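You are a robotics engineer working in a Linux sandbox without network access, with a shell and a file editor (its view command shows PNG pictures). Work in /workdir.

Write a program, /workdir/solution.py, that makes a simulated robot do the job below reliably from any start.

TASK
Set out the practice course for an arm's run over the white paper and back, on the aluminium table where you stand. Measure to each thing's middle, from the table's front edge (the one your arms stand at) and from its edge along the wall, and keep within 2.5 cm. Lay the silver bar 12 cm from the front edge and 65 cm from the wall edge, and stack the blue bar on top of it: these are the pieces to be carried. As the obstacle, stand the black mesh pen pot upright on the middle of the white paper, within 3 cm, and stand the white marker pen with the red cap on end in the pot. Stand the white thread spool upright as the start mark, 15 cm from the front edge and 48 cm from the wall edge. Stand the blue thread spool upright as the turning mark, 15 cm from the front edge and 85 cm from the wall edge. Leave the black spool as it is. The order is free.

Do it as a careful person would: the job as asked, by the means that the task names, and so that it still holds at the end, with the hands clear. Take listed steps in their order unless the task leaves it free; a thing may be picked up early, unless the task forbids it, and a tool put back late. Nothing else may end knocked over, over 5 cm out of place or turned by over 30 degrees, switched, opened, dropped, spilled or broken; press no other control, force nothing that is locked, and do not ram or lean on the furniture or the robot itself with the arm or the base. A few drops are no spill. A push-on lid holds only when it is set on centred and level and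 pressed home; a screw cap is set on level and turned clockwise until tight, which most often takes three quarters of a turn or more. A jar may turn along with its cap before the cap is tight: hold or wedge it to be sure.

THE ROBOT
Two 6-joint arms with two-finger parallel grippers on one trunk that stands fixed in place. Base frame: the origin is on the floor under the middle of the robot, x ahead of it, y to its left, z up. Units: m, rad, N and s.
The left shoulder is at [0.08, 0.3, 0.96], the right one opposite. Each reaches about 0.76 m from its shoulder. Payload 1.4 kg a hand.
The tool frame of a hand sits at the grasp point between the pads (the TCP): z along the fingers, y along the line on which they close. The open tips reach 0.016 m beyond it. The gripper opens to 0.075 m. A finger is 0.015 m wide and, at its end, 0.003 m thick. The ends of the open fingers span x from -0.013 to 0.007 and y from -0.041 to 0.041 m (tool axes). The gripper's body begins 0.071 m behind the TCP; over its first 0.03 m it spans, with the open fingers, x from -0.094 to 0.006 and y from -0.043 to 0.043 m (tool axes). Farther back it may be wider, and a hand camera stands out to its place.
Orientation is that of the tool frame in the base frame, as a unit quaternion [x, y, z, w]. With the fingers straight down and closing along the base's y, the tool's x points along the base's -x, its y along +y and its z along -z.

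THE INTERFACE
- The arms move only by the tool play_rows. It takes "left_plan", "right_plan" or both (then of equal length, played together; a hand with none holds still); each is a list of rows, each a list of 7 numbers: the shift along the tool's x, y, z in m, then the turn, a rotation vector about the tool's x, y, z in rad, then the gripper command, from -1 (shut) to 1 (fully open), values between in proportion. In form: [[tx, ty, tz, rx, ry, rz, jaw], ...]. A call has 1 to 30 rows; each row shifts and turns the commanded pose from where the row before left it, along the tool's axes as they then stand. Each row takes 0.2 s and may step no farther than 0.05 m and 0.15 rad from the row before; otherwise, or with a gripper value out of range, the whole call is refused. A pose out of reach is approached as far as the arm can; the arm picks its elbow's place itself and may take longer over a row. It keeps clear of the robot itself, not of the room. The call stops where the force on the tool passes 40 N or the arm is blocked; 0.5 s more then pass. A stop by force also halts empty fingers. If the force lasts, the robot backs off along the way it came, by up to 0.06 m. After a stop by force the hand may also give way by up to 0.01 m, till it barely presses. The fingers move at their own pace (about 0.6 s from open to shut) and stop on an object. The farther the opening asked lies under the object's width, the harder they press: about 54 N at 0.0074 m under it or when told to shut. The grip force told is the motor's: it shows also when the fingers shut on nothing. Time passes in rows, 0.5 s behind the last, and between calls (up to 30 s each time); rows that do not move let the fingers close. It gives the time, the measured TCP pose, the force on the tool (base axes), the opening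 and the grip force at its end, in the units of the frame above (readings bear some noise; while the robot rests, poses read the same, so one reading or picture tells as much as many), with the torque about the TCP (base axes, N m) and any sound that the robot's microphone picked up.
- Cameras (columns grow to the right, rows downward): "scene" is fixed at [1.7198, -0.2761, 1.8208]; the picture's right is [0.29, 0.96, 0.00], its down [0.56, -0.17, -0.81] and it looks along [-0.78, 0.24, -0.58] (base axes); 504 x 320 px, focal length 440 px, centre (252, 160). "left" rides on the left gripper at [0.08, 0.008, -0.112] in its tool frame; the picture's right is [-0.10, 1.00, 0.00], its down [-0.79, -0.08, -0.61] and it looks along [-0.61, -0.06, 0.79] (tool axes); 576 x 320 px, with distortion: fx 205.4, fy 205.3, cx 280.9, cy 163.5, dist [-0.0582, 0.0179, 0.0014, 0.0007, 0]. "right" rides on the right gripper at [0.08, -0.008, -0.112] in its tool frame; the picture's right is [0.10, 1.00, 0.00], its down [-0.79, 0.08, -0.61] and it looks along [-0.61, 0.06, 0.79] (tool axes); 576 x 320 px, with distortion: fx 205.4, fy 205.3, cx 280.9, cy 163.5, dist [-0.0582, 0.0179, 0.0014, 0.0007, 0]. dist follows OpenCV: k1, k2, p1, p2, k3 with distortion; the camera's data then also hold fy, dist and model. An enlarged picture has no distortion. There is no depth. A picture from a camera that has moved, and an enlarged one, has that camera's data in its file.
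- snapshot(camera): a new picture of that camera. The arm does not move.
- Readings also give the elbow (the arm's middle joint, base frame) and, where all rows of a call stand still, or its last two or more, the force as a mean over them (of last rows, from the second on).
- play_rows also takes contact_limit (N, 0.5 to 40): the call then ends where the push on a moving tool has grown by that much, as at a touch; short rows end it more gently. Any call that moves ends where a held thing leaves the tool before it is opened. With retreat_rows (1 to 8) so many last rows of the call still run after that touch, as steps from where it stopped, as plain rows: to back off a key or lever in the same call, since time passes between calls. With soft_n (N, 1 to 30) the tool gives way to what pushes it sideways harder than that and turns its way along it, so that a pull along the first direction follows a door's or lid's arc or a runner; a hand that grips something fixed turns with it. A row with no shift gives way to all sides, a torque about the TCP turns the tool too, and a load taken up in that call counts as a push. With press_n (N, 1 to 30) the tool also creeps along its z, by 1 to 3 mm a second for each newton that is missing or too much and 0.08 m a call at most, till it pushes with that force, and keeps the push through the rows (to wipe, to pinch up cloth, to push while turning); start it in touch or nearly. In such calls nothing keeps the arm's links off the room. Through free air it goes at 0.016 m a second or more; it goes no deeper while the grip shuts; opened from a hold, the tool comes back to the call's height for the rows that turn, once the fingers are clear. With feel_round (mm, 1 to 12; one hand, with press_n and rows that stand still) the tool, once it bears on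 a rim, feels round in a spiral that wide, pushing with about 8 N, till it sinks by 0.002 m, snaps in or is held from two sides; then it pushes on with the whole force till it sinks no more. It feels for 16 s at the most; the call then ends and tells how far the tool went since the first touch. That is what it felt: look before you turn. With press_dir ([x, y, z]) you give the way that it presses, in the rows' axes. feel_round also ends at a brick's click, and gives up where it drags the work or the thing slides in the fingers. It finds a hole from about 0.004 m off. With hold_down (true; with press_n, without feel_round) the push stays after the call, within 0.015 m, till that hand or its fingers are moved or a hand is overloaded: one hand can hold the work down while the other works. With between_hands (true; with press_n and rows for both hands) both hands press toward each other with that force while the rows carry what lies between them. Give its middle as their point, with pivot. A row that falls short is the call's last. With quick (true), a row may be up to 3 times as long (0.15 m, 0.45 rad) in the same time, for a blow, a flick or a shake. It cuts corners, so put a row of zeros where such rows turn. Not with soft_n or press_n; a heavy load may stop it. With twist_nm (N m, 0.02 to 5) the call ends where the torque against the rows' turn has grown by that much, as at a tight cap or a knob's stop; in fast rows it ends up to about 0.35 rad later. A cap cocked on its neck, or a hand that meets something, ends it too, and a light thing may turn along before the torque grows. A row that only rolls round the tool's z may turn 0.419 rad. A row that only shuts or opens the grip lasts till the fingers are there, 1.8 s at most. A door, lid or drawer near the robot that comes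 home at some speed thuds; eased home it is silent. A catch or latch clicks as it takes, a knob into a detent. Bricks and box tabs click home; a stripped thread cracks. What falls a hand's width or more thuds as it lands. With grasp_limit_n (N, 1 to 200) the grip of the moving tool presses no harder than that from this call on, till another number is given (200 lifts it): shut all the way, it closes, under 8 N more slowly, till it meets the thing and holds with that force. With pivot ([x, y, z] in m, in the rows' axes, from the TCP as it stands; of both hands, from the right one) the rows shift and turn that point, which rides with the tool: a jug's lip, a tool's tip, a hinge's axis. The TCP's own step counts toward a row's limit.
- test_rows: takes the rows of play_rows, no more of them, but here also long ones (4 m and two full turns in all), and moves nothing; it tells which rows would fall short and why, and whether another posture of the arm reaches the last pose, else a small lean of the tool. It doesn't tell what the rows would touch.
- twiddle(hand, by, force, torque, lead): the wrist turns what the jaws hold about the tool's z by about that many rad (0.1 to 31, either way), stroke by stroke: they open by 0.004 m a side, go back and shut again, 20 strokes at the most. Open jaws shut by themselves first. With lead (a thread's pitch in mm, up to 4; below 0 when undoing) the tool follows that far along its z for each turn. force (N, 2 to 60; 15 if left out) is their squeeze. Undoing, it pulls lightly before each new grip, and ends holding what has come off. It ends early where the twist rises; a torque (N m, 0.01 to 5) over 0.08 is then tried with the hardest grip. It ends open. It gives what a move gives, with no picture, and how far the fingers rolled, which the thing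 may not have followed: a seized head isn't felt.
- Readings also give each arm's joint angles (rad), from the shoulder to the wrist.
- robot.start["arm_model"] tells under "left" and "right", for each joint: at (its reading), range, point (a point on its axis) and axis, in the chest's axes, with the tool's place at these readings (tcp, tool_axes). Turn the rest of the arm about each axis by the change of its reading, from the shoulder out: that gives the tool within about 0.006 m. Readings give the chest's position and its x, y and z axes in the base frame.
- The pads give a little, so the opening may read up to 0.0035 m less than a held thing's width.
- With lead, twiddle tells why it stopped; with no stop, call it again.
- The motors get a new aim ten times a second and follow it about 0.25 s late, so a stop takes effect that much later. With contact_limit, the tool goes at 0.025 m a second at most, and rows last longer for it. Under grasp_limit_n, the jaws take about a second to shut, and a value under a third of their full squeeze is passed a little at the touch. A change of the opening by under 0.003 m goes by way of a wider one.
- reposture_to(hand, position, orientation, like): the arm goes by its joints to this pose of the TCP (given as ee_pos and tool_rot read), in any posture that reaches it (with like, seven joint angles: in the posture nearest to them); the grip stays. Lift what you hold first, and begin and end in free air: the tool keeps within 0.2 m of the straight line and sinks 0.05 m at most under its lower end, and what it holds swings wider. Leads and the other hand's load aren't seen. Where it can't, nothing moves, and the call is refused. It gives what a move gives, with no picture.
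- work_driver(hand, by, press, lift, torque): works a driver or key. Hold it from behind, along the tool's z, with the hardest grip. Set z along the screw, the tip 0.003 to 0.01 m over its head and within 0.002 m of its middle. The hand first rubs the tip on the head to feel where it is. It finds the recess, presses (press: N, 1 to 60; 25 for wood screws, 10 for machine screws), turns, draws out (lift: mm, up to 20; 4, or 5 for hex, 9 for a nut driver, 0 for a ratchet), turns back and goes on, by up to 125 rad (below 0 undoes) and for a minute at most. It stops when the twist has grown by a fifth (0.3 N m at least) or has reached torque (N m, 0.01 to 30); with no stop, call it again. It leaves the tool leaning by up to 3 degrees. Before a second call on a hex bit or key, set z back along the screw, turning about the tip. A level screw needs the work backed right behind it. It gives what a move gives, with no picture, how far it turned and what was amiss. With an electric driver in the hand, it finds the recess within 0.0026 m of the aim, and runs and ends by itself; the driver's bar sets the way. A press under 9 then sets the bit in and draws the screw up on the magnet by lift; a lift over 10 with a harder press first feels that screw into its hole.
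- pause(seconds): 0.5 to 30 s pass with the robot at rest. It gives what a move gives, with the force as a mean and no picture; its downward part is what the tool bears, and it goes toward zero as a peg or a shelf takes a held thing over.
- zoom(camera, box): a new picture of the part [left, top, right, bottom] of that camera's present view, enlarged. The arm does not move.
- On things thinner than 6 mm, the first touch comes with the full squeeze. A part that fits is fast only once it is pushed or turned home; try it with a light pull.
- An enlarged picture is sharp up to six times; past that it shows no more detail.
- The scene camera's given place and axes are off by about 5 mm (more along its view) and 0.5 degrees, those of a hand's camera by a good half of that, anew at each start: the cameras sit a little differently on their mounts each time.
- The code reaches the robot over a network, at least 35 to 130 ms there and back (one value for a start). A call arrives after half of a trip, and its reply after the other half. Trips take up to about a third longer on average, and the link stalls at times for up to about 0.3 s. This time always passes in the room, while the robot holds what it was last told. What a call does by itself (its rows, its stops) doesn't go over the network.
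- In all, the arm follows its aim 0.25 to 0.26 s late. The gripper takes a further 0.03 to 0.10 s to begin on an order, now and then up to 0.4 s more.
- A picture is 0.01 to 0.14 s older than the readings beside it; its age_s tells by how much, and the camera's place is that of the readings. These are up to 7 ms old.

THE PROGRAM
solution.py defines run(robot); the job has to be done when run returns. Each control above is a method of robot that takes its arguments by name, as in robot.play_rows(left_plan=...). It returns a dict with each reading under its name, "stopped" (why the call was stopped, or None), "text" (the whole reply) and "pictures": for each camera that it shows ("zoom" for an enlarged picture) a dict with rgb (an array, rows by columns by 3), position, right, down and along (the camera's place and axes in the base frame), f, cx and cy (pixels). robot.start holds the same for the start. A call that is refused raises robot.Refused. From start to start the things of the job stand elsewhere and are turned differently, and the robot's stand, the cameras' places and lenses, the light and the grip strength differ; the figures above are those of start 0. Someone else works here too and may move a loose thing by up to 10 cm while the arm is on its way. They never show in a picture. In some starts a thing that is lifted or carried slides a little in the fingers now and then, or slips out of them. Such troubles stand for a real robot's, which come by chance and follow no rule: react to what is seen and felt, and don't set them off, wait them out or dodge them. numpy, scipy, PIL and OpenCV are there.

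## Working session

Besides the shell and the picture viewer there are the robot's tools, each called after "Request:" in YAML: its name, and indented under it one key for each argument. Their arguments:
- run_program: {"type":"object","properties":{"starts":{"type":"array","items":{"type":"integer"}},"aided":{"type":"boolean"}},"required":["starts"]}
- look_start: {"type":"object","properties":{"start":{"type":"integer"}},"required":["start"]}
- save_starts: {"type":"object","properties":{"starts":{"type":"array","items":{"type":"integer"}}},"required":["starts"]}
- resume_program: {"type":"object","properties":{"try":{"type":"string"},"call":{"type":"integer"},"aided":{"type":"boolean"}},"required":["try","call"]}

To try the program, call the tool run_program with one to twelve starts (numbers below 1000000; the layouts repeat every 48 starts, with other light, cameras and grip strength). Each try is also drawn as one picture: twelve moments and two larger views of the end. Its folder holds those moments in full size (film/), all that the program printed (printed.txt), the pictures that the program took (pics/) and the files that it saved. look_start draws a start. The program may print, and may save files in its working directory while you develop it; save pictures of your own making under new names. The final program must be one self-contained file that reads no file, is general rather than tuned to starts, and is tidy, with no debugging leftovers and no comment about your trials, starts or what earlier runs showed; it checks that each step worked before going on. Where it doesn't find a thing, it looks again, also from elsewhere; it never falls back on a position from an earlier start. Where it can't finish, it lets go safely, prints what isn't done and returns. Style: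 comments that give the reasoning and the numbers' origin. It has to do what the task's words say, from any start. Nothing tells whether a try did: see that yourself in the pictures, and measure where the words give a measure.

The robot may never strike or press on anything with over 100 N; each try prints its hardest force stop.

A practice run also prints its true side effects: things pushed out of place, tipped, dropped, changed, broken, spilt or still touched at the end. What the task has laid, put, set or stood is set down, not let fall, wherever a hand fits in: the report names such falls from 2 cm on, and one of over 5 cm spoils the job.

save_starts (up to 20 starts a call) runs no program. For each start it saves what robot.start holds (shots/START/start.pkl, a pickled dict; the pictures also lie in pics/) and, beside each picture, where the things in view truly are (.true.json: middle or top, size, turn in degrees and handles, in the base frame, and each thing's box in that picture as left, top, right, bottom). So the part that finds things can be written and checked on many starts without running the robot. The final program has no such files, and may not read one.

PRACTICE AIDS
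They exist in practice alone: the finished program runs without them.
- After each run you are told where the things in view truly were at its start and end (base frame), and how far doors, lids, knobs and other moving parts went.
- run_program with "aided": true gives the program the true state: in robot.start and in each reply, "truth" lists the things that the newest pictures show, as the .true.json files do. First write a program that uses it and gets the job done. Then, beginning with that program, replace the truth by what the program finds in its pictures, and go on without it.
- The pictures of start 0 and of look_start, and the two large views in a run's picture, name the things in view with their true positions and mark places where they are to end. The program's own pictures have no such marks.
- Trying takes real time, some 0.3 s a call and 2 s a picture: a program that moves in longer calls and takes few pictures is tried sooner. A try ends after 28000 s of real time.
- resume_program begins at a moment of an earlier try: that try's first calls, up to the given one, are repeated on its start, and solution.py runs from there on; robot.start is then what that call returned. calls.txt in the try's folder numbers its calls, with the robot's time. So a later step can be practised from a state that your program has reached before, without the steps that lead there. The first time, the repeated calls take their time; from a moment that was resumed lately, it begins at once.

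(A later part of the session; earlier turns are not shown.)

```bash
cd /workdir && cat src/p1_model.py
```

```text
"""Set out the practice course on the aluminium table.

The scene camera maps the table and the things on it.  A few pictures from the hand cameras
then tie that map to the arms, whose readings are some degrees off.  From there on the program
loops: look, choose a move that brings the course nearer to done, carry it out, look again.

Units are m, rad, N and s, in the robot's base frame.
"""
from collections import Counter
from contextlib import suppress
from dataclasses import dataclass, replace
from itertools import islice

import cv2
import numpy as np
from scipy.optimize import least_squares
from scipy.sparse.csgraph import dijkstra
from scipy.spatial.transform import Rotation

DEG = np.pi / 180
UP = np.array([0.0, 0.0, 1.0])

# ---------------------------------------------------------------------------- the workplace

TABLE_Z = 0.85            # height of the table top
TABLE_WIDTH = 1.196       # from the wall edge to the free edge, where the monitor's desk begins

# The task's measures: (from the front edge, from the wall edge).
MARKS = {"silver bar": (0.12, 0.65), "white spool": (0.15, 0.48), "blue spool": (0.15, 0.85)}

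# The bar feeder is bolted to the table.  Boxes round its channel and its chute, as
# (from the front edge: least, most; from the wall edge: least, most; height).
FEEDER = [(0.38, 1.0, 0.25, 0.345, 0.11), (0.47, 1.0, 0.0, 0.27, 0.32)]


# ---------------------------------------------------------------------------- geometry

def turn(axis, angle):
    """Rotation matrices about base axis 0, 1 or 2, for an angle or an array of angles."""
    angle = np.asarray(angle, float)
    i, j = (axis + 1) % 3, (axis + 2) % 3
    matrix = np.zeros(angle.shape + (3, 3))
    matrix[..., axis, axis] = 1
    matrix[..., i, i] = matrix[..., j, j] = np.cos(angle)
    matrix[..., j, i] = np.sin(angle)
    matrix[..., i, j] = -np.sin(angle)
    return matrix


def rotation(vector):
    return Rotation.from_rotvec(vector).as_matrix()


def wrap(angle, period=2 * np.pi):
    return (angle + period / 2) % period - period / 2


def unit(vectors):
    return vectors / (np.linalg.norm(vectors, axis=-1, keepdims=True) + 1e-12)


def apart(points, others):
    """Distances as seen from above."""
    return np.linalg.norm((points - others)[..., :2], axis=-1)


def heading(yaw):
    return np.stack([np.cos(yaw), np.sin(yaw), np.zeros_like(yaw)], -1)


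def grid(*axes):
    """All combinations of the given values, one to a row."""
    return np.stack(np.meshgrid(*axes, indexing="ij"), -1).reshape(-1, len(axes))


def lathe(*profile, count=32):
    """Corners of a round solid about z, from (radius, z) pairs."""
    circle = heading(np.linspace(0, 2 * np.pi, count, endpoint=False))
    return np.vstack([radius * circle + z * UP for radius, z in profile])


def cuboid(*size):
    return grid(*[(-length / 2, length / 2) for length in size])


@dataclass(frozen=True)
class Table:
    """The corner where the front edge meets the wall edge, and the way the table runs back."""
    corner: np.ndarray
    yaw: float

    def point(self, front, wall, height=0.0):
        front, wall, height = (np.asarray(v, float)[..., None] for v in (front, wall, height))
        return (self.corner + front * heading(self.yaw) + wall * heading(self.yaw - np.pi / 2)
                + height * UP)

    def measure(self, points):
        """(from the front edge, from the wall edge, height) of points."""
        return (points - self.corner) @ turn(2, self.yaw) * [1, -1, 1]


def feeder_corners(table):
    return [table.point(*grid(box[:2], box[2:4], (0, box[4])).T) for box in FEEDER]


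# ---------------------------------------------------------------------------- the things

STANDING, LYING = 0.0, np.pi / 2


@dataclass(frozen=True)
class Shape:
    """A thing's measures, about its middle, with z along its length (towards top or cap).

    parts are convex pieces as (colour cue, corners, number of outline points to look at);
    the first part is the one by which the thing is spotted.  rests are the ways in which it
    can come to rest on the table, the usual one first.  period is the turn after which it
    looks the same again.
    """
    radius: float
    length: float
    parts: tuple
    rests: tuple
    period: float = 2 * np.pi


def spool(radius, cue, rests=(STANDING, LYING)):
    """90 mm high: thread with a rounded foot and a shoulder, and a red core that stands out."""
    core = lathe((0.0125, 0.037), (0.0138, 0.042), (0.013, 0.045))
    thread = lathe((radius - 0.002, -0.042), (radius, -0.038), (radius - 0.0003, 0.031),
                   (0.016, 0.0385))
    return Shape(radius, 0.09, (("red", core, 20), (cue, thread, 44)), rests)


# All measures are taken from enlarged pictures.  The bars have 2 mm chamfers and a cross hole.
BAR = np.vstack([cuboid(*(np.array([0.021, 0.021, 0.101]) + 0.004 * axis)) for axis in np.eye(3)])
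BAR_TOP = grid([-0.0125], (-0.0108, 0.0108), (-0.051, 0.051))
BAR_HOLE = lathe((0.005, 0.0), count=16)[:, ::-1] + [-0.0125, 0, 0.014]
SHAPES = {
    "paper": Shape(0.177, 0.0, (("paper", cuboid(0.216, 0.279, 0.0), 80),), (STANDING,), np.pi),
    "black spool": spool(0.0355, "dark", (STANDING,)),
    "blue spool": spool(0.0225, "navy"),
    "blue bar": Shape(0.0125, 0.105, (("blue", BAR, 48),), (LYING,), np.pi),
    "marker": Shape(0.009, 0.135, (
        ("red", lathe((0.0092, 0.021), (0.0092, 0.0626), (0.0079, 0.0675)), 24),
        ("red", lathe((0.0083, -0.0675), (0.0083, -0.06)), 10),
        ("any", lathe((0.0084, -0.06), (0.0084, 0.021)), 28)), (LYING,)),
    "white spool": spool(0.0285, "any"),
    "pot": Shape(0.04, 0.098, (
        ("dark", lathe((0.04, -0.049), (0.04, -0.0405)), 36),
        ("dark", lathe((0.0405, 0.0425), (0.0405, 0.049)), 36)), (STANDING, LYING)),
    # Bare metal mirrors the room, so its faces have no colour of their own; only its hole has.
    "silver bar": Shape(0.0125, 0.105, (("dark", BAR_HOLE, 12), ("any", BAR_TOP, 36),
                                        ("any", BAR, 40)), (LYING,)),
}


@dataclass(frozen=True, eq=False)
class Thing:
    """Where a thing is.  Its length leans by lean from upright towards yaw."""
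    name: str
    centre: np.ndarray
    yaw: float
    lean: float

    @property
    def shape(self):
        return SHAPES[self.name]

    @property
    def lying(self):
        return self.lean == LYING

    @property
    def axes(self):
        return turn(2, self.yaw) @ turn(1, self.lean)

    def parts(self):
        return [(cue, corners @ self.axes.T + self.centre, count)
                for cue, corners, count in self.shape.parts]

    def corners(self):
        return np.vstack([corners for _, corners, _ in self.parts()])

    def shifted(self, x, y, yaw=0.0, z=0.0):
        return replace(self, centre=self.centre + [x, y, z], yaw=self.yaw + yaw)

    def away(self, other):
        return apart(self.centre, other.centre)

    def distance(self, points):
        """How far points are outside the thing; below 0 inside.  The pot is an open tube."""
        x, y, z = np.moveaxis((points - self.centre) @ self.axes, -1, 0)
        across = np.maximum(abs(x), abs(y)) if "bar" in self.name else np.hypot(x, y)
        across = across - self.shape.radius
        if self.name == "pot":
            across = abs(across + 0.001) - 0.0015
        along = abs(z) - self.shape.length / 2
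        return np.hypot(across.clip(0), along.clip(0)) + np.maximum(across, along).clip(None, 0)


def on_top(thing):
    """Whether the thing is a bar that lies on the other one."""
    return "bar" in thing.name and thing.centre[2] > TABLE_Z + 2 * thing.shape.radius


def in_pot(thing):
    return thing.name == "marker" and not thing.lying


def rides(thing):
    """Whether the thing is on or in another."""
    return on_top(thing) or in_pot(thing)


def bears(other, thing):
    """Whether the other thing is a bar that lies under the thing's middle."""
    return "bar" in other.name and other.distance(thing.centre - 2 * thing.shape.radius * UP) < 0


def resting(name, place, yaw, lean):
    """The thing at rest on the table at place (x, y)."""
    shape = SHAPES[name]
    height = shape.radius if lean == LYING else shape.length / 2
    return Thing(name, np.array([place[0], place[1], TABLE_Z + height]), yaw, lean)


# ---------------------------------------------------------------------------- the arms

# Links as robot.start["arm_model"] gives them: a turntable, three joints with parallel axes,
# then a wrist whose two axes meet at WRIST (tool axes, from the TCP).
SHOULDER_OUT, SHOULDER_Z = 0.02, 0.96
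UPPER_ARM, FOREARM, WRIST_LINK = 0.264, 0.2522, 0.074
ELBOW_STRAIGHT = 0.2403   # the elbow's reading with the arm stretched
WRIST = np.array([-0.044, 0.0, -0.1663])
FINGERS_DOWN = np.diag([-1.0, 1.0, -1.0])
JOINTS = [0, 1, 3, 4, 5, 6]   # the readings list a seventh joint that this arm lacks
OPENING = 0.075


def tool_axes(poses):
    """Tool axes of poses (x, y, z, yaw, tilt, roll): the fingers lean by tilt from down towards yaw.

    Without roll they close along a level line, and so square up whatever they grip.
    """
    return turn(2, poses[..., 3]) @ turn(0, poses[..., 5]) @ turn(1, -poses[..., 4]) @ FINGERS_DOWN


class Arm:
    """Kinematics of one arm, and its errors.

    A joint's true angle is its reading plus its offset, and the whole arm is off by shift.
    """

    def __init__(self, side, model):
        self.side = side
        self.sign = 1 if side == "left" else -1     # the arms are mirror images
        self.foot = np.array([*model["point"][0][:2], 0.0])
        self.limits = np.array(model["range"])[JOINTS]
        self.offsets = np.zeros(6)
        self.shift = np.zeros(3)
        self.mount = np.zeros(6)    # the hand camera's turn and shift on its mount, tool axes

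    def links(self, angles):
        """Places of the shoulder, the elbow, the forearm's end and the wrist."""
        outward = heading(-self.sign * angles[..., 0])
        pitch = np.cumsum(angles[..., 1:4], -1) - [0, ELBOW_STRAIGHT, 0]
        places = [self.foot + SHOULDER_OUT * outward + SHOULDER_Z * UP]
        for i, length in enumerate((UPPER_ARM, FOREARM, WRIST_LINK)):
            lean = pitch[..., i, None]
            places.append(places[-1] + length * (np.sin(lean) * outward + np.cos(lean) * UP))
        return places

    def forward(self, angles):
        """TCP and tool axes for joint angles."""
        axes = (turn(2, -self.sign * angles[..., 0]) @ turn(1, angles[..., 1:4].sum(-1) - np.pi)
                @ turn(0, self.sign * (angles[..., 4] - np.pi / 2))
                @ turn(2, self.sign * angles[..., 5]) @ FINGERS_DOWN)
        return self.links(angles)[-1] - axes @ WRIST, axes

    def inverse(self, tcp, axes):
        """Joint angles for tool poses, and the slack left in the tightest joint (below 0: none)."""
        wrist = tcp + axes @ WRIST - self.foot
        bearing = np.arctan2(wrist[..., 1], wrist[..., 0])
        local = turn(2, -bearing) @ axes @ FINGERS_DOWN
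        pitch = np.arctan2(local[..., 0, 2], local[..., 2, 2]) + np.pi
        out = np.hypot(wrist[..., 0], wrist[..., 1]) - SHOULDER_OUT - WRIST_LINK * np.sin(pitch)
        high = wrist[..., 2] - SHOULDER_Z - WRIST_LINK * np.cos(pitch)
        cosine = (out ** 2 + high ** 2 - UPPER_ARM ** 2 - FOREARM ** 2) / (2 * UPPER_ARM * FOREARM)
        bend = np.arccos(np.clip(cosine, -1, 1))
        shoulder = np.arctan2(out, high) - np.arctan2(FOREARM * np.sin(bend),
                                                      UPPER_ARM + FOREARM * np.cos(bend))
        angles = np.stack([
            -self.sign * bearing, shoulder, bend + ELBOW_STRAIGHT,
            wrap(pitch - shoulder - bend - ELBOW_STRAIGHT),
            np.pi / 2 - self.sign * np.arcsin(np.clip(local[..., 1, 2], -1, 1)),
            self.sign * np.arctan2(local[..., 1, 0], local[..., 1, 1])], -1)
        reading = angles - self.offsets
        slack = np.minimum(reading - self.limits[:, 0], self.limits[:, 1] - reading).min(-1)
        # An elbow within 0.2 rad of straight adds under 3 mm of reach and follows poorly.  A wrist
        # bent far sideways brings two axes into line, and makes a stretched arm sway.
        sideways = abs(angles[..., 4] - np.pi / 2)
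        elbow = np.minimum(bend, bend - self.offsets[2]) - 0.2 - (sideways - 0.4).clip(0)
        return angles, np.min([slack, elbow, 1.15 - sideways], 0)

    def slack(self, poses):
        return self.inverse(poses[..., :3] - self.shift, tool_axes(poses))[1]

    def bearing(self, points):
        return np.arctan2(points[..., 1] - self.foot[1], points[..., 0] - self.foot[0])

    def out_to(self, points):
        return apart(points, self.foot)

    def swung(self, poses, height):
        """Poses raised by a turn of the shoulder alone.

        Friction makes the big joints start late.  On a straight way up or down the wrist would
        get ahead of them and scrub the load over the table; on this way there is only a delay.
        """
        bearing = self.bearing(poses[..., :3] + tool_axes(poses) @ WRIST)
        angle = height / (((poses[..., :3] - self.foot) * heading(bearing)).sum(-1) - SHOULDER_OUT)
        ahead = angle * (SHOULDER_Z - poses[..., 2] - height / 2)
        change = (ahead * np.cos(bearing), ahead * np.sin(bearing), height,
                  0, angle * np.cos(poses[..., 3] - bearing), 0)
        return poses + np.stack(np.broadcast_arrays(*change), -1)

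    def read(self, reply):
        """TCP and tool axes as the motors tell them."""
        return (np.array(reply[self.side + "_ee_pos"]),
                Rotation.from_quat(reply[self.side + "_tool_rot"]).as_matrix())

    def true(self, tcp, axes):
        """Where the tool truly is when it reads as given."""
        tcp, axes = self.forward(self.inverse(tcp, axes)[0] + self.offsets)
        return tcp + self.shift, axes

    def command(self, tcp, axes):
        """What the tool must read to be truly as given."""
        return self.forward(self.inverse(tcp - self.shift, axes)[0] - self.offsets)
```

```bash
cd /workdir && cat src/p4_plan.py | head -300
```

```text
# ---------------------------------------------------------------------------- planning

# Far things come first: when the hand reaches out, its camera hangs low behind it.
ORDER = ["silver bar", "blue bar", "white spool", "pot", "blue spool", "marker"]
BASES = {"blue bar": "silver bar", "marker": "pot"}     # what goes on or into what

MARGIN = 0.01       # least room round hand and load: the calibration is good to about 4 mm
LIFT = 0.028        # loads travel this low, so that one that slips out has not far to fall
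BACK = 0.075        # the hand comes and goes from this far off, its fingertips clear of the thing
HIGH = 1.03         # here the fingertips are 3 cm above the tallest thing, the marker in the pot
POT_FLOOR = 0.003
SWING = np.repeat([1, 0.15], 3)     # a turn of 1 rad moves the hand's far parts by 0.15 m
# A pot that drops flat onto the paper is apt to jump.  So it is set down on the edge of its bottom,
# under the pinch, and the inner finger lets it down: the rim has 12 mm to go, the finger 15 mm.
POT_ROLL = 7 * DEG
DRAG = 0.045        # a bar is dragged this far at a time: the paper, if under it, may come along
TIPS_TOGETHER = 0.004   # the opening for dragging


def opening_for(thing):
    """Wide enough to forgive an error; on the pot's rim narrow, as the wall curves away."""
    return {"pot": 0.034, "marker": 0.05}.get(thing.name, OPENING)


def hand_spheres(opening):
    """The hand as spheres (x, y, z, radius) in tool axes; the fingers' edges are points."""
    edges = [np.linspace(finger[2 * first + face], finger[2 * last + face], count)
             for finger in fingers(opening) for face in (0, 1)
             for first, last, count in ((0, 3, 10), (1, 2, 7), (2, 4, 4), (0, 5, 6))]
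    return np.vstack([
        np.pad(np.vstack(edges), ((0, 0), (0, 1))),
        grid((-0.074, -0.044, -0.012), (-0.03, 0, 0.03), [-0.08], [0.02]),     # palm
        grid([-0.044], [0], (-0.12, -0.16, -0.2), [0.04]),                     # motor and wrist
        grid((0.0, 0.02, 0.04, 0.06), [0], [-0.12], [0.01]),                   # camera's stalk
        grid([0.088], (-0.008, 0.008), [-0.121], [0.014])])                    # camera


def spheres_at(poses, spheres):
    """Centres of tool-borne spheres at poses; their last-but-one axis runs over the spheres."""
    return poses[..., None, :3] + spheres[:, :3] @ np.swapaxes(tool_axes(poses), -1, -2)


def surface(thing):
    """Points all over a thing, for finding what it would touch."""
    shape = thing.shape
    radius = shape.radius * (1.3 if "bar" in thing.name else 1)     # out to a bar's edges
    rings = [(radius, z) for z in np.linspace(-0.5, 0.5, 8) * shape.length]
    return lathe(*rings, count=12) @ thing.axes.T + thing.centre


def borne(thing, pose):
    """A thing's surface as spheres in the axes of the tool that holds it."""
    return np.pad((surface(thing) - pose[:3]) @ tool_axes(pose), ((0, 0), (0, 1)))


def room(table, things, points, radii=0.0):
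    """The least distance of each set of spheres from the things, the wall, desk and feeder."""
    measures = table.measure(points)
    gaps = np.minimum(measures[..., 1], TABLE_WIDTH + 0.02 - measures[..., 1])
    for near, far, least, most, height in FEEDER:
        beyond = np.maximum([near, least, 0] - measures, measures - [far, most, height])
        gaps = np.minimum(gaps, np.linalg.norm(beyond.clip(0), axis=-1))
    for thing in things:
        gaps = np.minimum(gaps, thing.distance(points))
    return (gaps - radii).min(-1)


def raised(poses, height):
    return poses + np.multiply.outer(height, [0, 0, 1, 0, 0, 0])


def backed(poses, distance=BACK):
    """Drawn back, halfway between straight up and along the fingers."""
    lean = poses[..., 4:5] / 2
    way = np.cos(lean) * UP - np.sin(lean) * heading(poses[..., 3])
    return poses + distance * np.concatenate([way, np.zeros_like(way)], -1)


def over(arm, poses, target):
    """From where a load is lowered to poses."""
    if in_pot(target):      # the marker has to clear the rim even if it slides 15 mm in the fingers
        return raised(poses, LIFT + SHAPES["pot"].length + 0.015)
    return arm.swung(poses, LIFT)


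def between(first, last):
    """Poses along the straight way, about 12 mm apart."""
    return np.linspace(first, last, int(np.linalg.norm((last - first) * SWING) / 0.012) + 2)


def route(arm, table, things, first, last, spheres, loaded):
    """The cheapest clear way from one pose to another, as poses after the first, or None.

    Ways lead over stations strewn round the two poses.  The cheapest chain of them is checked
    stretch by stretch, and blocked stretches are struck out, till a whole chain is clear.
    A loaded hand stays over the table, and rather goes round a thing than over it.  An empty
    one keeps high, where it is clear of the things even if they are not where the map has them.
    """
    def gaps(poses):
        points = spheres_at(poses, spheres)
        floor = (points[..., 2] - spheres[:, 3]).min(-1) - TABLE_Z
        clear = np.minimum(room(table, things, points, spheres[:, 3]), floor + 0.005)
        if loaded:
            clear = np.minimum(clear, table.measure(poses[:, :3])[:, 0] - 0.04)
        return clear

    ends = np.array([first, last])
    gaps_at_ends, slack_at_ends = gaps(ends), arm.slack(ends)

    def from_ends(poses):
        return np.linalg.norm((poses[..., None, :] - ends) * SWING, axis=-1)

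    def spare(poses):
        """A moving hand trails its aim, so it gets more room than it has at rest at the ends."""
        away = from_ends(poses)
        gap = np.min(gaps_at_ends - 0.003 + 0.15 * away, 1).clip(None, 2.2 * MARGIN)
        slack = np.min(slack_at_ends - 0.02 + away, 1).clip(None, 0.02)
        return np.minimum(gaps(poses) - gap, 0.15 * (arm.slack(poses) - slack))

    dice = np.random.default_rng(0)
    shares = dice.uniform(-0.2, 1.2, (600, 1)).clip(0, 1)
    aside = dice.normal(0, [0.05, 0.05, 0, 0.2, 0, 0], (600, 6)) * dice.choice([0.2, 1, 2], (600, 1))
    strewn = first + shares * (last - first) + aside
    strewn = raised(strewn, dice.choice([0, 0.025, 0.05, 0.075, 0.1, 0.13], 600))
    strewn[:, 4:] = first[4:] + (last - first)[4:] * dice.uniform(-0.3, 1.3, (600, 1)).clip(0, 1)
    stations = np.vstack([ends, strewn[spare(strewn) >= 0][:200]])
    heights = stations[:, 2:3]
    tolls = 15 * (heights - ends[:, 2].min()) if loaded else 25 * (HIGH - heights).clip(0)
    stretches = (stations - stations[:, None]) * SWING
    lengths = np.linalg.norm(stretches, axis=-1) + 1e-9
    costs = 0.03 + lengths * (1 + tolls + tolls.T)
    checked = set()
    for _ in range(300):
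        before = dijkstra(costs, indices=0, return_predecessors=True)[1]
        if before[1] < 0:
            break
        chain = [1]
        while chain[0] != 0:
            chain.insert(0, before[chain[0]])
        for stretch in (pair for pair in zip(chain, chain[1:]) if pair not in checked):
            poses = between(*stations[list(stretch)])
            left = spare(poses)
            if left.min() < 0:
                # Stretches that pass close by the tightest spot are struck out along with it.
                worst = poses[left.argmin()]
                to_worst = ((worst - stations) * SWING)[:, None]
                share = ((to_worst * stretches).sum(-1) / lengths ** 2).clip(0, 1)
                passing = np.linalg.norm(to_worst - share[..., None] * stretches, axis=-1)
                costs[passing < min(0.008 - left.min() / 2, from_ends(worst).min() / 3)] = 0
                costs[stretch] = 0      # to dijkstra, no link
                break
            checked.add(stretch)
        else:
            return stations[chain[1:]]
    return None


@dataclass
class Move:
    """One pick and place, or a drag.  way leads from above the tool pose grasp to above place."""
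    arm: Arm
    thing: Thing
    target: Thing
    grasp: np.ndarray
    place: np.ndarray
    load: np.ndarray        # the held thing, as spheres in tool axes
    way: np.ndarray = None
    drags: bool = False

    @property
    def opening(self):
        return TIPS_TOGETHER if self.drags else opening_for(self.thing)

    @property
    def lifted(self):
        return self.arm.swung(self.grasp, LIFT)

    @property
    def above(self):
        return over(self.arm, self.place, self.target)

    @property
    def outcome(self):
        """The target; of a bar's two ends, that one ahead which the move leaves ahead."""
        if not self.target.lying:
            return self.target
        carried = self.thing.yaw + self.place[3] - self.grasp[3]
        return replace(self.target, yaw=carried + wrap(self.target.yaw - carried, np.pi))

    def sweep(self):
        """The room that hand and load take up at the two ends, as centres and radii."""
        hand = hand_spheres(self.opening)
        poses = np.array([backed(pose, share * BACK) for pose in (self.grasp, self.place)
                          for share in (0, 0.5, 1)])
        carried = np.array([self.grasp, self.lifted, self.above, self.place])
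        points = [spheres_at(poses, hand).reshape(-1, 3), spheres_at(carried, self.load).reshape(-1, 3)]
        return np.vstack(points), np.r_[np.tile(hand[:, 3], len(poses)), np.zeros(len(points[1]))]

    def gap(self, thing):
        points, radii = self.sweep()
        return (thing.distance(points) - radii).min()


class Grasps:
    """All the ways in which one arm can take hold of a thing, one to a row.

    Each has its tool pose, a cost, the thing's middle in tool axes, and ahead: 1 if a lying
    thing's top points the way the tool leans, -1 if the other way, 0 if the thing stands.
    """

    def __init__(self, arm, thing, askew):
        shape, pot = thing.shape, thing.name == "pot"
        # The pot is wider than the hand opens, so its wall is pinched at one side of the rim.
        sides = (-0.039, 0.039) if pot else (0.0,)
        if pot:
            alongs, best = (0.039, 0.043, 0.047, 0.051), 0.039
        elif "spool" in thing.name:     # above the middle, so that it hangs true
            alongs, best = (0.002, 0.012, 0.022), 0.012
        else:
            alongs, best = np.linspace(-1, 1, 9) * (shape.length / 2 - 0.014), 0.0
            if "bar" in thing.name:     # its flat faces give a hold even at the very end
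                alongs = np.r_[alongs, np.array([-1, 1]) * (shape.length / 2 - 0.006)]
        if thing.lying:
            # A slim thing that lies crosswise is gripped askew and swings round as the fingers shut.
            skews = np.arange(-45, 46, 15) * DEG if askew and shape.radius < 0.02 else (0.0,)
            ahead, skew, tilt, along, side, tips = grid(
                (1, -1), skews, np.r_[-35:50:5, 50:61:2.5] * DEG, alongs, sides,
                (0.004, 0.01, 0.014) if "bar" in thing.name else (0.002,)).T
            yaw = wrap(thing.yaw + skew + np.pi * (ahead < 0))
            # The fingertips reach as low as they may: tips is their height over the table.
            lowest = (FINGER @ np.swapaxes(turn(1, -tilt) @ FINGERS_DOWN, 1, 2))[..., 2].min(1)
            rise = (tips - lowest - shape.radius).clip(0)
            middle = -np.c_[ahead * along, side, rise]
            tcp = thing.centre + np.outer(along, heading(thing.yaw)) + np.outer(rise, UP)
            cost = 2 * abs(skew) + 5000 * tips ** 2
            if thing.name == "marker":
                # Far askew, a finger meets it up to 20 mm on, and at its end would squeeze it out.
                cost[(abs(skew) > 40 * DEG) & (abs(along) > shape.length / 2 - 0.02)] = np.inf
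        else:
            aside, tilt, along, side = grid(np.arange(-90, 91, 10) * DEG,
                                            np.r_[0:65:5, 65:81:2.5] * DEG, alongs, sides).T
            yaw, ahead = arm.bearing(thing.centre) + aside, np.zeros_like(tilt)
            middle = -np.c_[ahead, side, along]
            tcp = thing.centre + np.outer(along, UP)
            cost = 0.5 * tilt ** 2
        poses = np.c_[tcp + side[:, None] * heading(yaw + np.pi / 2), yaw, tilt, np.zeros_like(tilt)]
        cost = cost + strain(arm, poses, arm.swung(poses, LIFT)) + 25 * abs(along - best)
        keep = np.isfinite(cost)
        self.poses, self.cost, self.ahead = poses[keep], cost[keep], ahead[keep]
        self.middle = (middle[:, None] @ turn(1, -tilt) @ FINGERS_DOWN)[keep, 0]
        self.crowding = np.full(keep.sum(), np.nan)     # worked out when first needed

    def places(self, arm, target):
        """Tool poses that bring the thing to target, with the grasp and the cost of each."""
        index, shape = np.arange(len(self.poses)), target.shape
        if target.lying:
            index, flip = grid(index, (0, 1) if "bar" in target.name else (0,)).T
            yaw = wrap(target.yaw + np.pi * ((self.ahead[index] < 0) + flip))
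            tilt, roll, lean, middle = *self.poses[index, 4:].T, 0.0, target.centre
        else:
            # A lying thing is stood up by tilting the tool.  It may be set down leaning a little,
            # which adds reach: spool and pot right themselves, and the marker comes to lean anyway.
            leans = {"marker": (0, 10, 20), "pot": (0, -4, -8, -12)}.get(
                target.name, (0, -8, 8) if self.ahead.any() else (0,))
            index, aside, lean = grid(index, np.arange(-90, 91, 15) * DEG, np.array(leans) * DEG).T
            index = index.astype(int)
            yaw = arm.bearing(target.centre) + aside
            tilt = self.poses[index, 4] + self.ahead[index] * np.pi / 2 - lean
            roll = POT_ROLL * np.sign(self.middle[index, 1]) * (target.name == "pot")
            out = 0.0 if target.name == "marker" else shape.length / 2 * np.sin(lean)
            slant = np.hypot(lean, roll)
            rise = shape.radius * np.sin(slant) - shape.length / 2 * (1 - np.cos(slant))
            middle = target.centre + np.reshape(out, (-1, 1)) * heading(yaw) + np.outer(rise, UP)
        poses = np.c_[np.zeros((len(index), 3)), yaw, tilt, roll]
        poses[:, :3] = middle - (tool_axes(poses) @ self.middle[index, :, None])[..., 0]
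        cost = self.cost[index] + 3 * abs(lean) + strain(arm, poses, over(arm, poses, target))
        if in_pot(target):
            cost[self.ahead[index] < 0] = np.inf        # it is to stand cap up
        keep = np.flatnonzero(np.isfinite(cost))
        return index[keep], poses[keep], cost[keep]


def strain(arm, poses, aboves):
    """The cost of poses for the arm: infinite if it cannot get there, above there and back."""
    slack = np.min([arm.slack(each) for each in (poses, aboves, backed(poses))], 0)
    aside = poses[:, 3] - arm.bearing(poses)
    return np.where(slack > 0.03, 4 * (0.3 - slack).clip(0) + 0.3 * aside ** 2, np.inf)


def crowding(table, others, thing, poses):
    """The cost of poses for the open hand round a thing: infinite if it would touch anything."""
    hand = hand_spheres(opening_for(thing))
    points = spheres_at(np.array([backed(poses, share * BACK) for share in (0, 0.25, 0.6, 1)]), hand)
    gap = room(table, others, points, hand[:, 3])
    # The fingers are meant to come close to the thing and the table; the rest of the hand is not.
    # As the hand is aimed at these two, it may at a price come 3 mm closer still.
    own = np.minimum(thing.distance(points) + 0.006 * (hand[:, 3] == 0),
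                     points[..., 2] - TABLE_Z + np.where(hand[:, 3] == 0, 0.0085, 0.003))
```

```bash
cd /workdir && cat src/p4_plan.py | tail -n +301; cat dev/spy.py; cat dev/t54.py; cat dev/story.py
```

```text
    gap, own = gap.min(0), (own - hand[:, 3]).min((0, 2))
    return np.where(np.minimum(gap, own + 0.003) >= MARGIN,
                    60 * (0.03 - gap).clip(0) + 600 * (MARGIN - own).clip(0), np.inf)


class Planner:
    """Chooses the next move from a map of the table."""

    def __init__(self, arms, table, things):
        self.arms, self.table, self.things = arms, table, things
        self.first_paper = things["paper"]
        self.made_way_for = None    # this thing goes first, before the other is put back
        self.failed = []            # moves that went wrong; their grasps are not the first choice again

    def others(self, *left_out):
        return [thing for name, thing in self.things.items() if name not in ("paper", *left_out)]

    def paper_middles(self):
        """The paper creeps under the work.  Its middle now, and up to 25 mm back along that way."""
        middle = self.things["paper"].centre
        crept = middle - self.first_paper.centre
        return np.array([middle, middle - unit(crept) * min(np.linalg.norm(crept), 0.025)])

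    def goal(self, name):
        """Where a thing is to end, once all else is in place."""
        if name in ("pot", "marker"):
            pot = resting("pot", self.paper_middles().mean(0), 0.0, STANDING)
            if name == "pot":
                return pot
            pot = self.things["pot"] if self.done("pot") else pot
            return resting(name, pot.centre, 0.0, STANDING).shifted(0, 0, z=POT_FLOOR)
        if name == "blue bar":
            below = self.things["silver bar"] if self.done("silver bar") else self.goal("silver bar")
            return Thing(name, below.centre + 2 * below.shape.radius * UP, below.yaw, LYING)
        return resting(name, self.table.point(*MARKS[name]), self.table.yaw, SHAPES[name].rests[0])

    def goals(self, name):
        """The goal, then some that are as good and may be easier to reach."""
        goal = self.goal(name)
        if name == "silver bar":
            return [goal.shifted(0, 0, angle * DEG) for angle in (0, -20, 20, -45, 45)]
        if name in ("pot", "marker"):
            return [goal] + [goal.shifted(*-0.01 * heading(arm.bearing(goal.centre))[:2])
                             for arm in self.arms]
        return [goal]

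    def done(self, name):
        """Whether a thing is in place, with 8 to 10 mm of the task's bounds kept for the map's error."""
        if name not in self.things:
            return False
        thing, goal = self.things[name], self.goal(name)
        if name == "marker":
            return self.done("pot") and not thing.lying
        if name == "blue bar":      # on top, with its middle well inside the lower bar's face
            off = abs((thing.centre - goal.centre) @ goal.axes)
            return self.done("silver bar") and (off < [0.005, 0.008, 0.015]).all()
        if name == "pot":
            return not thing.lying and apart(thing.centre, self.paper_middles()).max() < 0.022
        return thing.lean == goal.lean and thing.away(goal) < 0.015

    def ready(self, name):
        """Whether the thing is known and what it goes on or into is in place."""
        return name in self.things and (name not in BASES or self.done(BASES[name]))

    def moves(self, thing, targets, others, askew=False):
        """Moves whose two ends are clear, for one target after another, the cheapest first."""
        choices = {arm: Grasps(arm, thing, askew) for arm in self.arms}
        for move in self.failed:
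            grasps = choices[move.arm]
            grasps.cost += np.linalg.norm((grasps.poses - move.grasp) * SWING, axis=1) < 0.012
        for target in targets:
            if all(np.isinf(grasps.crowding).all() for grasps in choices.values()):
                return
            found = []
            for arm, grasps in choices.items():
                index, poses, cost = grasps.places(arm, target)
                new = np.unique(index[np.isnan(grasps.crowding[index])])
                if len(new):
                    grasps.crowding[new] = crowding(self.table, others, thing, grasps.poses[new])
                cost = cost + grasps.crowding[index]
                order = np.argsort(cost)[:np.isfinite(cost).sum()]
                for batch in np.split(order, [150, 600]):
                    total = cost[batch] + crowding(self.table, others, target, poses[batch])
                    if np.isfinite(total).any():
                        found += [(total[i], self.move(arm, thing, target, grasps, index[batch[i]],
                                                       poses[batch[i]]))
                                  for i in np.argsort(total)[:min(3, np.isfinite(total).sum())]]
                        break
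            for _, move in sorted(found, key=lambda pair: pair[0]):
                lowered = spheres_at(between(move.above, move.place), move.load)
                if room(self.table, self.beside(move, others), lowered).min() > 0.6 * MARGIN:
                    yield move

    @staticmethod
    def move(arm, thing, target, grasps, index, place):
        grasp = grasps.poses[index]
        held = replace(thing, centre=grasp[:3] + tool_axes(grasp) @ grasps.middle[index], yaw=grasp[3])
        return Move(arm, thing, target, grasp, place, borne(held, grasp))

    @staticmethod
    def beside(move, others):
        """The things that the load must not touch: not the bar under it, nor a marker in it."""
        def partner(other):
            if other.name == "marker":
                return not other.lying
            return move.thing.name == "blue bar" and other.name == "silver bar" and any(
                end.centre[2] > other.centre[2] + 0.02 for end in (move.thing, move.target))
        return [other for other in others if not partner(other)]

    def routed(self, moves, others):
        """The first of the moves for which there is also a way from one end to the other."""
        for move in islice(moves, 6):
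            spheres = np.vstack([hand_spheres(2 * move.thing.shape.radius * (move.thing.name != "pot")),
                                 move.load])
            passed = [other for other in others if not in_pot(other)]
            move.way = route(move.arm, self.table, passed, move.lifted, move.above, spheres, loaded=True)
            if move.way is not None:
                return move
        return None

    def finish(self, thing, others, wanted=None):
        """A move of the thing to its goal, unless it would stand in the way of the wanted move."""
        if not self.ready(thing.name):
            return None
        goals = [goal for goal in self.goals(thing.name) if not wanted or wanted.gap(goal) > 2 * MARGIN]
        return self.routed(self.moves(thing, goals, others), others)

    def then(self, name):
        """What will stand on the table when the thing's turn comes, later things aside."""
        earlier = [self.things[other] if self.done(other) else self.goal(other)
                   for other in ORDER[:ORDER.index(name)]]
        return earlier + self.others(*ORDER)

    def can_wait(self, thing):
        """Whether the thing, left where it is, can be taken to its goal when its turn comes."""
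        then = self.then(thing.name)
        return (room(self.table, then, surface(thing)) > 0.03
                and any(self.moves(thing, self.goals(thing.name), then)))

    def spots(self, thing, taken):
        """Other free places for a thing: first the roomy, handy ones that are little out of its way."""
        goal = self.goal(thing.name)
        yaws = np.arange(-180, 180, 22.5) * DEG if thing.lying else [0.0]
        front, wall, yaw = grid(np.arange(0.06, 0.34, 0.03), np.arange(0.15, 1.1, 0.03), yaws).T
        places = self.table.point(front, wall)
        points = surface(resting(thing.name, (0, 0), 0.0, thing.lean)) @ turn(2, -yaw)
        points += places[:, None] * [1, 1, 0]
        gap = room(self.table, taken, points)
        new = (apart(places, thing.centre) > 0.025) | thing.lying & (abs(wrap(yaw - thing.yaw)) > 0.4)
        free = (new & (gap > 0.04) & (self.table.measure(points)[..., 0].min(1) > 0.035)
                & (apart(places, self.things["paper"].centre) > 0.17))
        # A lying thing is handiest 0.4 m out and pointing away.  A standing one should be in
        # easy reach both of the arm that brings it and of the one that takes it on.
        if thing.lying:
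            awkward = np.min([abs(arm.out_to(places) - 0.4) + 0.04 * abs(wrap(yaw - arm.bearing(places)))
                              for arm in self.arms], 0)
        else:
            nearest = [min(self.arms, key=lambda arm: arm.out_to(end.centre)) for end in (thing, goal)]
            awkward = np.max([arm.out_to(places) - 0.52 for arm in nearest], 0).clip(0)
        cost = (awkward + 0.25 * (apart(places, thing.centre) + apart(places, goal.centre))
                + 5 * (0.08 - gap).clip(0))
        return [resting(thing.name, places[i], yaw[i], thing.lean) for i in np.argsort(cost) if free[i]]

    def park(self, thing, others, wanted=None):
        """A move to a place where the thing can wait, out of the way of the wanted move."""
        spots = (spot for spot in self.spots(thing, others + self.then(thing.name))[:1000]
                 if not wanted or wanted.gap(spot) > 3 * MARGIN)
        last = None
        for move in islice(self.moves(thing, spots, others, askew=True), 200):
            if move.target is not last:
                last, suits = move.target, self.can_wait(move.target)
            if suits and self.routed([move], others):
                return move
        return None

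    def drag(self, bar, others):
        """A move that slides a bar nearer, with the fingertips pressed on its top.

        This takes less room than a grip, and reaches about 20 mm farther.
        """
        if "bar" not in bar.name or on_top(bar):
            return None
        hand, shares, best, least = hand_spheres(TIPS_TOGETHER), np.linspace(0, 1, 4), None, np.inf
        along, aside, tilt = grid(np.arange(-0.04, 0.05, 0.01), np.arange(-40, 41, 10) * DEG,
                                  np.arange(30, 66, 5) * DEG).T
        touch = bar.centre + np.outer(along, heading(bar.yaw)) + bar.shape.radius * UP
        for arm in self.arms:
            poses = np.c_[touch, arm.bearing(touch) + aside, tilt, np.zeros_like(tilt)]
            poses[:, :3] -= tool_axes(poses) @ FINGER[0]    # the tip's lower edge does the touching
            for shift in -DRAG * heading(arm.bearing(bar.centre) + np.arange(-60, 61, 20) * DEG):
                passed = room(self.table, others, surface(bar) + np.outer(shares, shift)[:, None])
                if passed.min() < min(passed[0] - 0.001, MARGIN):
                    continue
                step = np.r_[shift, 0, 0, 0]
                points = spheres_at(np.array([backed(poses + share * step, back) for share in shares
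                                              for back in (0, BACK / 2, BACK)]), hand)
                gap = np.minimum(room(self.table, others, points, hand[:, 3]),
                                 (points[..., 2] - hand[:, 3]).min(-1) - TABLE_Z).min(0)
                cost = (np.where(gap > MARGIN, 100 * (0.025 - gap).clip(0), np.inf) + 25 * abs(along)
                        + 20 * max(0.06 - passed[-1], 0) + 20 * arm.out_to(bar.centre + shift)
                        + sum(strain(arm, end, arm.swung(end, LIFT)) for end in (poses, poses + step)))
                if cost.min() < least:
                    least, pose = cost.min(), poses[cost.argmin()]
                    best = Move(arm, bar, bar.shifted(*shift[:2]), pose, pose + step,
                                borne(bar, pose), drags=True)
        return best

    def advance(self, name):
        """A move that gets the thing on: to its goal, to a better place, or another out of its way.

        What is in the way shows by planning without it.  Things in their place are moved last.
        """
        thing, others = self.things[name], self.others(name)
        for other in others:
            if on_top(other) and bears(thing, other):
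                return self.park(other, self.others(other.name))
        loose = [other for other in others
                 if other.name in ORDER and other.name != BASES.get(name) and not in_pot(other)]
        astray = [other for other in loose if not self.done(other.name)]
        placed = [other for other in loose if other not in astray]
        plans = (self.finish,) if self.can_wait(thing) else (self.finish, self.park, self.drag)
        for choices in ([[]] + [[other] for other in astray] + [astray],
                        [[other] for other in placed] + [loose]):
            for plan in plans:
                for ignored in choices:
                    wanted = plan(thing, [other for other in others if other not in ignored])
                    if wanted and not ignored:
                        return wanted
                    for other in ignored:
                        if wanted and wanted.gap(other) < 2 * MARGIN:
                            rest = self.others(other.name)
                            aside = self.finish(other, rest, wanted) or self.park(other, rest, wanted)
                            if aside:
                                return aside
        return None

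    def next_move(self, names):
        """The next move for the first of the named things that can be got on, or None."""
        # The marker goes last and lies low, so it must not get walled in by the others.
        marker = self.things.get("marker") if "marker" in names and not self.made_way_for else None
        if marker and marker.lying and not self.done("pot") and not self.can_wait(marker):
            if move := self.park(marker, self.others("marker")):
                return move
        for name in sorted(names, key=lambda name: name != self.made_way_for):
            if self.ready(name) and not self.done(name):
                move = self.advance(name)
                if move:
                    self.made_way_for = name if move.thing.name != name else None
                    return move
        return None


# ======== development only: logs every call
import pickle as _pk, time as _tm, traceback as _tb
np.set_printoptions(precision=3,suppress=True,linewidth=200)
_run=run; _W={}; _LOG=[]
def _wrap(cls,name,after=None,before=None):
    f=getattr(cls,name)
    def g(self,*a,**k):
        if before: before(self,*a,**k)
        t0=_tm.process_time(); o=f(self,*a,**k)
        if after: after(self,o,_tm.process_time()-t0,*a,**k)
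        return o
    setattr(cls,name,g)
def _fmt(w,t): return f"{t.name[:7]}({w.table.measure(t.centre)[0]:.3f},{w.table.measure(t.centre)[1]:.3f}"+(f",{np.degrees(wrap(t.yaw)):.0f}" if t.lean else '')+(f",lean{np.degrees(t.lean):.0f}" if t.lean not in t.shape.rests[:1] else '')+(',top' if 'bar' in t.name and on_top(t) else '')+')'
_N=[0]
def _call(w,o,dt,tool,**k):
    _N[0]+=1; _W['w']=w
    _LOG.append((_N[0],tool,k,{a:b for a,b in o.items() if a!='pictures'},{c:{a:b for a,b in p.items() if a!='rgb'} for c,p in o.get('pictures',{}).items()}))
def _go(w,o,dt,arm,goal,pace,**k):
    e=w.pose(arm)-goal; R=turn(2,goal[3])
    print(f"  #{_N[0]} {arm.side[0]} go {goal[:3]} y{np.degrees(goal[3]):.0f} t{np.degrees(goal[4]):.0f} r{np.degrees(goal[5]):.0f} err(ahead,side,up){(1000*e[:3]@R).round(1)} {np.degrees(e[3:]).round(1)} F{np.array(w.readings[arm.side+'_ft_force']).round(1)} w{1000*w.width(arm):.1f} g{w.readings[arm.side+'_grasp_force']:.0f}",(o or '')[:70],'CL' if k else '')
def _fing(w,o,dt,arm,*op): print(f"  #{_N[0]} {arm.side[0]} fingers {op[-1]:.3f} -> w{1000*w.width(arm):.1f} grip {w.readings[arm.side+'_grasp_force']} z{w.pose(arm)[2]:.4f} F{np.array(w.readings[arm.side+'_ft_force']).round(1)}")
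def _map(w,o,dt,*a,**k): print(f"#{_N[0]} MAP {dt:.0f}s",' '.join(_fmt(w,t) for t in w.things.values()),'MISSING' if len(w.things)<8 else '')
def _mv(p,m,dt,*a):
    w=_W['w']
    if m: print(f"#{_N[0]} MOVE {dt:.0f}s {m.arm.side} {_fmt(w,m.thing)} -> {_fmt(w,m.target)} tilt {np.degrees(m.grasp[4]):.0f}/{np.degrees(m.place[4]):.0f} way {len(m.way)} h{100*(m.way[:,2].max()-m.grasp[2]):.0f}" if not m.drags else f"#{_N[0]} MOVE {dt:.0f}s {m.arm.side} {_fmt(w,m.thing)} -> {_fmt(w,m.target)} DRAG {m.grasp}")
def _aim(w,o,dt,m): print(f"  #{_N[0]} aim corr {(1000*(o-m.grasp)[:3]).round(1)} {np.degrees((o-m.grasp)[3]):.1f}")
_K=[0]
def _view(w,v,dt,*a):
    _K[0]+=1; n=f"v{_N[0]:03d}_{a[0].side if a else 'scene'}"
    cv2.imwrite(n+'.jpg',v.rgb[...,::-1].clip(0,255).astype(np.uint8),[1,96])
    _LOG.append((_N[0],'view',n,dict(place=v.place,axes=v.axes,given=v.given,focal=v.focal,middle=v.middle,distortion=v.distortion,blind=np.packbits(v.blind),things={k:(t.name,t.centre,t.yaw,t.lean) for k,t in w.things.items()},table=w.table and (w.table.corner,w.table.yaw),arms={r.side:(r.offsets,r.shift,r.mount) for r in w.arms}),None))
_wrap(Worker,'call',_call); _wrap(Worker,'go',_go); _wrap(Worker,'set_fingers',_fing); _wrap(Worker,'survey',_map); _wrap(Worker,'get_bearings',_map)
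_wrap(Planner,'next_move',_mv); _wrap(Worker,'aim',_aim); _wrap(Worker,'scene_view',_view); _wrap(Worker,'hand_view',_view)
_TN={'silver bar':'raw aluminium bar','blue bar':'finished anodised bar','pot':'pen pot','marker':'marker pen','white spool':'part-used thread spool','blue spool':'part-used thread spool'}
def _peek(w,m,tag):
    if 'truth' not in w.readings: return
    v=w.hand_view(m.arm); tr=w.readings.get('truth'); 
    tr=tr if isinstance(tr,list) else sum([x if isinstance(x,list) else [x] for x in tr.values()],[])
    c=[t for t in tr if isinstance(t,dict) and t.get('name')==_TN[m.thing.name]]
    p=w.pose(m.arm); A=turn(2,p[3])
    if not c: print(f"  #{_N[0]} PEEK {tag} none",str(tr)[:0]); return
    t=min(c,key=lambda t:np.linalg.norm(np.array(t['centre'])-p[:3]))
    exp=tool_axes(p)@((m.thing.centre-m.grasp[:3])@tool_axes(m.grasp))
    print(f"  #{_N[0]} PEEK {tag} off(ahead,side,up) {(1000*(np.array(t['centre'])-p[:3]-exp)@A).round(1)}",{k:v for k,v in t.items() if k not in('name','centre','box','size')})
_wrap(Worker,'take_hold',lambda w,o,dt,m,g:_peek(w,m,'gripped'))
_wrap(Worker,'lower',lambda w,o,dt,a,*p:print(f"  #{_N[0]} LOWERED {1000*o:.1f}"),before=lambda w,a,*p:_peek(w,_W['m'],'above'))
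_wrap(Worker,'let_go',before=lambda w,a,op:_peek(w,_W['m'],'lowered'))
_wrap(Worker,'carry_out',before=lambda w,m:_W.update(m=m))
_MODEL={'left': {'at': [0.00227, 0.46583, 0.0, 1.62804, 1.0472, 1.56434, -0.00436], 'range': [[-2.58309, 3.01942], [-1.53589, 2.05949], [0.0, 0.0], [0.03491, 3.05433], [-1.53589, 1.53589], [0.03491, 3.10669], [-2.05949, 2.05949]], 'point': [[0.06, 0.3, -0.0409], [0.08, 0.2999, 0.0], [0.08, 0.2999, 0.0], [0.1986, 0.2997, 0.2359], [0.4408, 0.2991, 0.1654], [0.4803, 0.2991, 0.0914], [0.4408, 0.2989, 0.0561]], 'axis': [[0.0, 0.0, -1.0], [0.0022, 1.0, 0.0], [0.0, 0.0, 0.0], [0.0022, 1.0, 0.0], [0.0022, 1.0, 0.0], [1.0, -0.0022, 0.0004], [-0.0004, 0.0064, 1.0]], 'slides': [False, False, False, False, False, False, False], 'tcp': [0.3969, 0.2984, -0.0749], 'tool_axes': [[-1.0, 0.0066, -0.0004], [0.0066, 1.0, -0.0064], [0.0004, -0.0064, -1.0]]}, 'right': {'at': [-0.00524, 0.13736, 0.0, 2.06542, 0.93393, 1.56329, -0.00593], 'range': [[-2.58309, 3.01942], [-1.53589, 2.05949], [0.0, 0.0], [0.03491, 3.05433], [-1.53589, 1.53589], [0.03491, 3.10669], [-2.05949, 2.05949]], 'point': [[0.06, -0.3, -0.0409], [0.08, -0.3001, 0.0], [0.08, -0.3001, 0.0], [0.1161, -0.3003, 0.2615], [0.3493, -0.3015, 0.1652], [0.3891, -0.3017, 0.0914], [0.3498, -0.3013, 0.0559]], 'axis': [[0.0, 0.0, 1.0], [0.0052, 1.0, 0.0], [0.0, 0.0, 0.0], [0.0052, 1.0, 0.0], [0.0052, 1.0, 0.0], [-1.0, 0.0052, -0.0049], [0.0049, 0.0075, -1.0]], 'slides': [False, False, False, False, False, False, False], 'tcp': [0.3064, -0.3003, -0.0753], 'tool_axes': [[-1.0, -0.0006, -0.0049], [-0.0007, 1.0, 0.0075], [0.0049, 0.0075, -1.0]]}}
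def run(robot):
    if 'arm_model' not in robot.start or 'scene' not in robot.start.get('pictures',{}):
        st=dict(robot.start); st.update(robot.pause(seconds=0.5)); st.update(robot.snapshot(camera='scene')); st['arm_model']=_MODEL; robot.start=st
    import builtins,functools
    f=open('dbg.txt','w'); real=builtins.print
    def pr(*a,**k):
        real(*a,file=f,flush=True)
        if not str(a[0]).lstrip().startswith('#'): real(*a)
    globals()['print']=pr
    try: _run(robot)
    except Exception: pr(_tb.format_exc())
    finally: _pk.dump(_LOG,open('log.pkl','wb'))
def _dpeek(w,m,tag):
    if 'truth' not in w.readings: return
    w.hand_view(m.arm); p=w.pose(m.arm); tip=p[:3]+tool_axes(p)@FINGER[0]
    for t in w.readings['truth']:
        if t['name']==_TN[m.thing.name]: print(f"  #{_N[0]} DPEEK {tag} bar {np.array(t['centre'])} yaw {t.get('yaw')} tilt {t.get('tilt')} tip {tip}")
_wrap(Worker,'drag',lambda w,o,dt,m,g:_dpeek(w,m,'after'),lambda w,m,g:_dpeek(w,m,'before'))
exec(open('/workdir/dev/rl.py').read())
import re
MODEL=pickle.load(open('/workdir/shots/0/start.pkl','rb'))['arm_model']
A={s[0]:Arm(s,MODEL[s]) for s in('left','right')}
rx=re.compile(r'#(\d+) ([lr]) go \[([^\]]*)\] y(-?\d+) t(-?\d+) r(-?\d+) err\(ahead,side,up\)\[([^\]]*)\] \[([^\]]*)\] F\[([^\]]*)\] w([\d.]+) g(\d+)')
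D=[]
for f in sorted(glob.glob(sys.argv[1]+'/dbg.txt')):
    mv=None; prev=None; first=True
    for l in open(f):
        if ' MOVE ' in l: mv=re.search(r'(left|right) ([a-z ]+)\(',l)[2]; prev=None; first=True
        m=rx.search(l)
        if m and mv and int(m[11])>20:
            g=np.r_[np.array(m[3].split(),float),np.array([m[4],m[5],m[6]],float)*DEG]; e=np.array(m[7].split(),float); a=A[m[2]]
            if prev is not None and apart(g[:3],prev[:3])>.04 and (first or len(sys.argv)>2):
                line=between(prev,g); q=a.inverse(line[:,:3],tool_axes(line))[0][:,1]
                D.append((mv,a.out_to(g[:3]),np.degrees(q[-1]-q.min()),e[2],np.hypot(*e[:2]))); first=False
            prev=g
        if 'PEEK above' in l: mv=None
for n in sorted({d[0] for d in D}):
    X=np.array([d[1:] for d in D if d[0]==n])
    for tag,k in (('out',X[:,1]>2),('between',(X[:,1]<=2)&(X[:,1]>.2)),('in',X[:,1]<=.2)):
        if k.any(): print(f"{n:8}{tag:8} n{k.sum():3} r {X[k,0].mean():.2f} up mm {X[k,2].mean():5.1f} sd {X[k,2].std():4.1f} [{X[k,2].min():.0f},{X[k,2].max():.0f}] deg {np.degrees(X[k,2]/1000/(X[k,0]-.02)).mean():.2f} horiz {X[k,3].mean():.1f}")
import sys,re
for run in sys.argv[1:]:
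    print('==',run); last=set()
    for l in open(f'/workdir/runs/{run}/dbg.txt'):
        l=l.rstrip()
        if ' MAP ' in l:
            items=re.findall(r'[a-z ]+\(.*?\)',l.split('s ',1)[1]); key=lambda s:(s.split('(')[0].strip(),)+tuple(round(float(x)*50) for x in re.findall(r'-?\d\.\d+',s))
            new=[i.strip() for i in items if key(i) not in last]; last={key(i) for i in items}
            print(l.split()[0],'MAP',l.split()[2],' '.join(new),'MISSING %d'%(8-len(items)) if 'MISSING' in l else '')
        elif 'LOWERED' in l: print('    low',l.split()[-1],end='; ')
        elif not l.startswith('  #'): print(l[:150])
```

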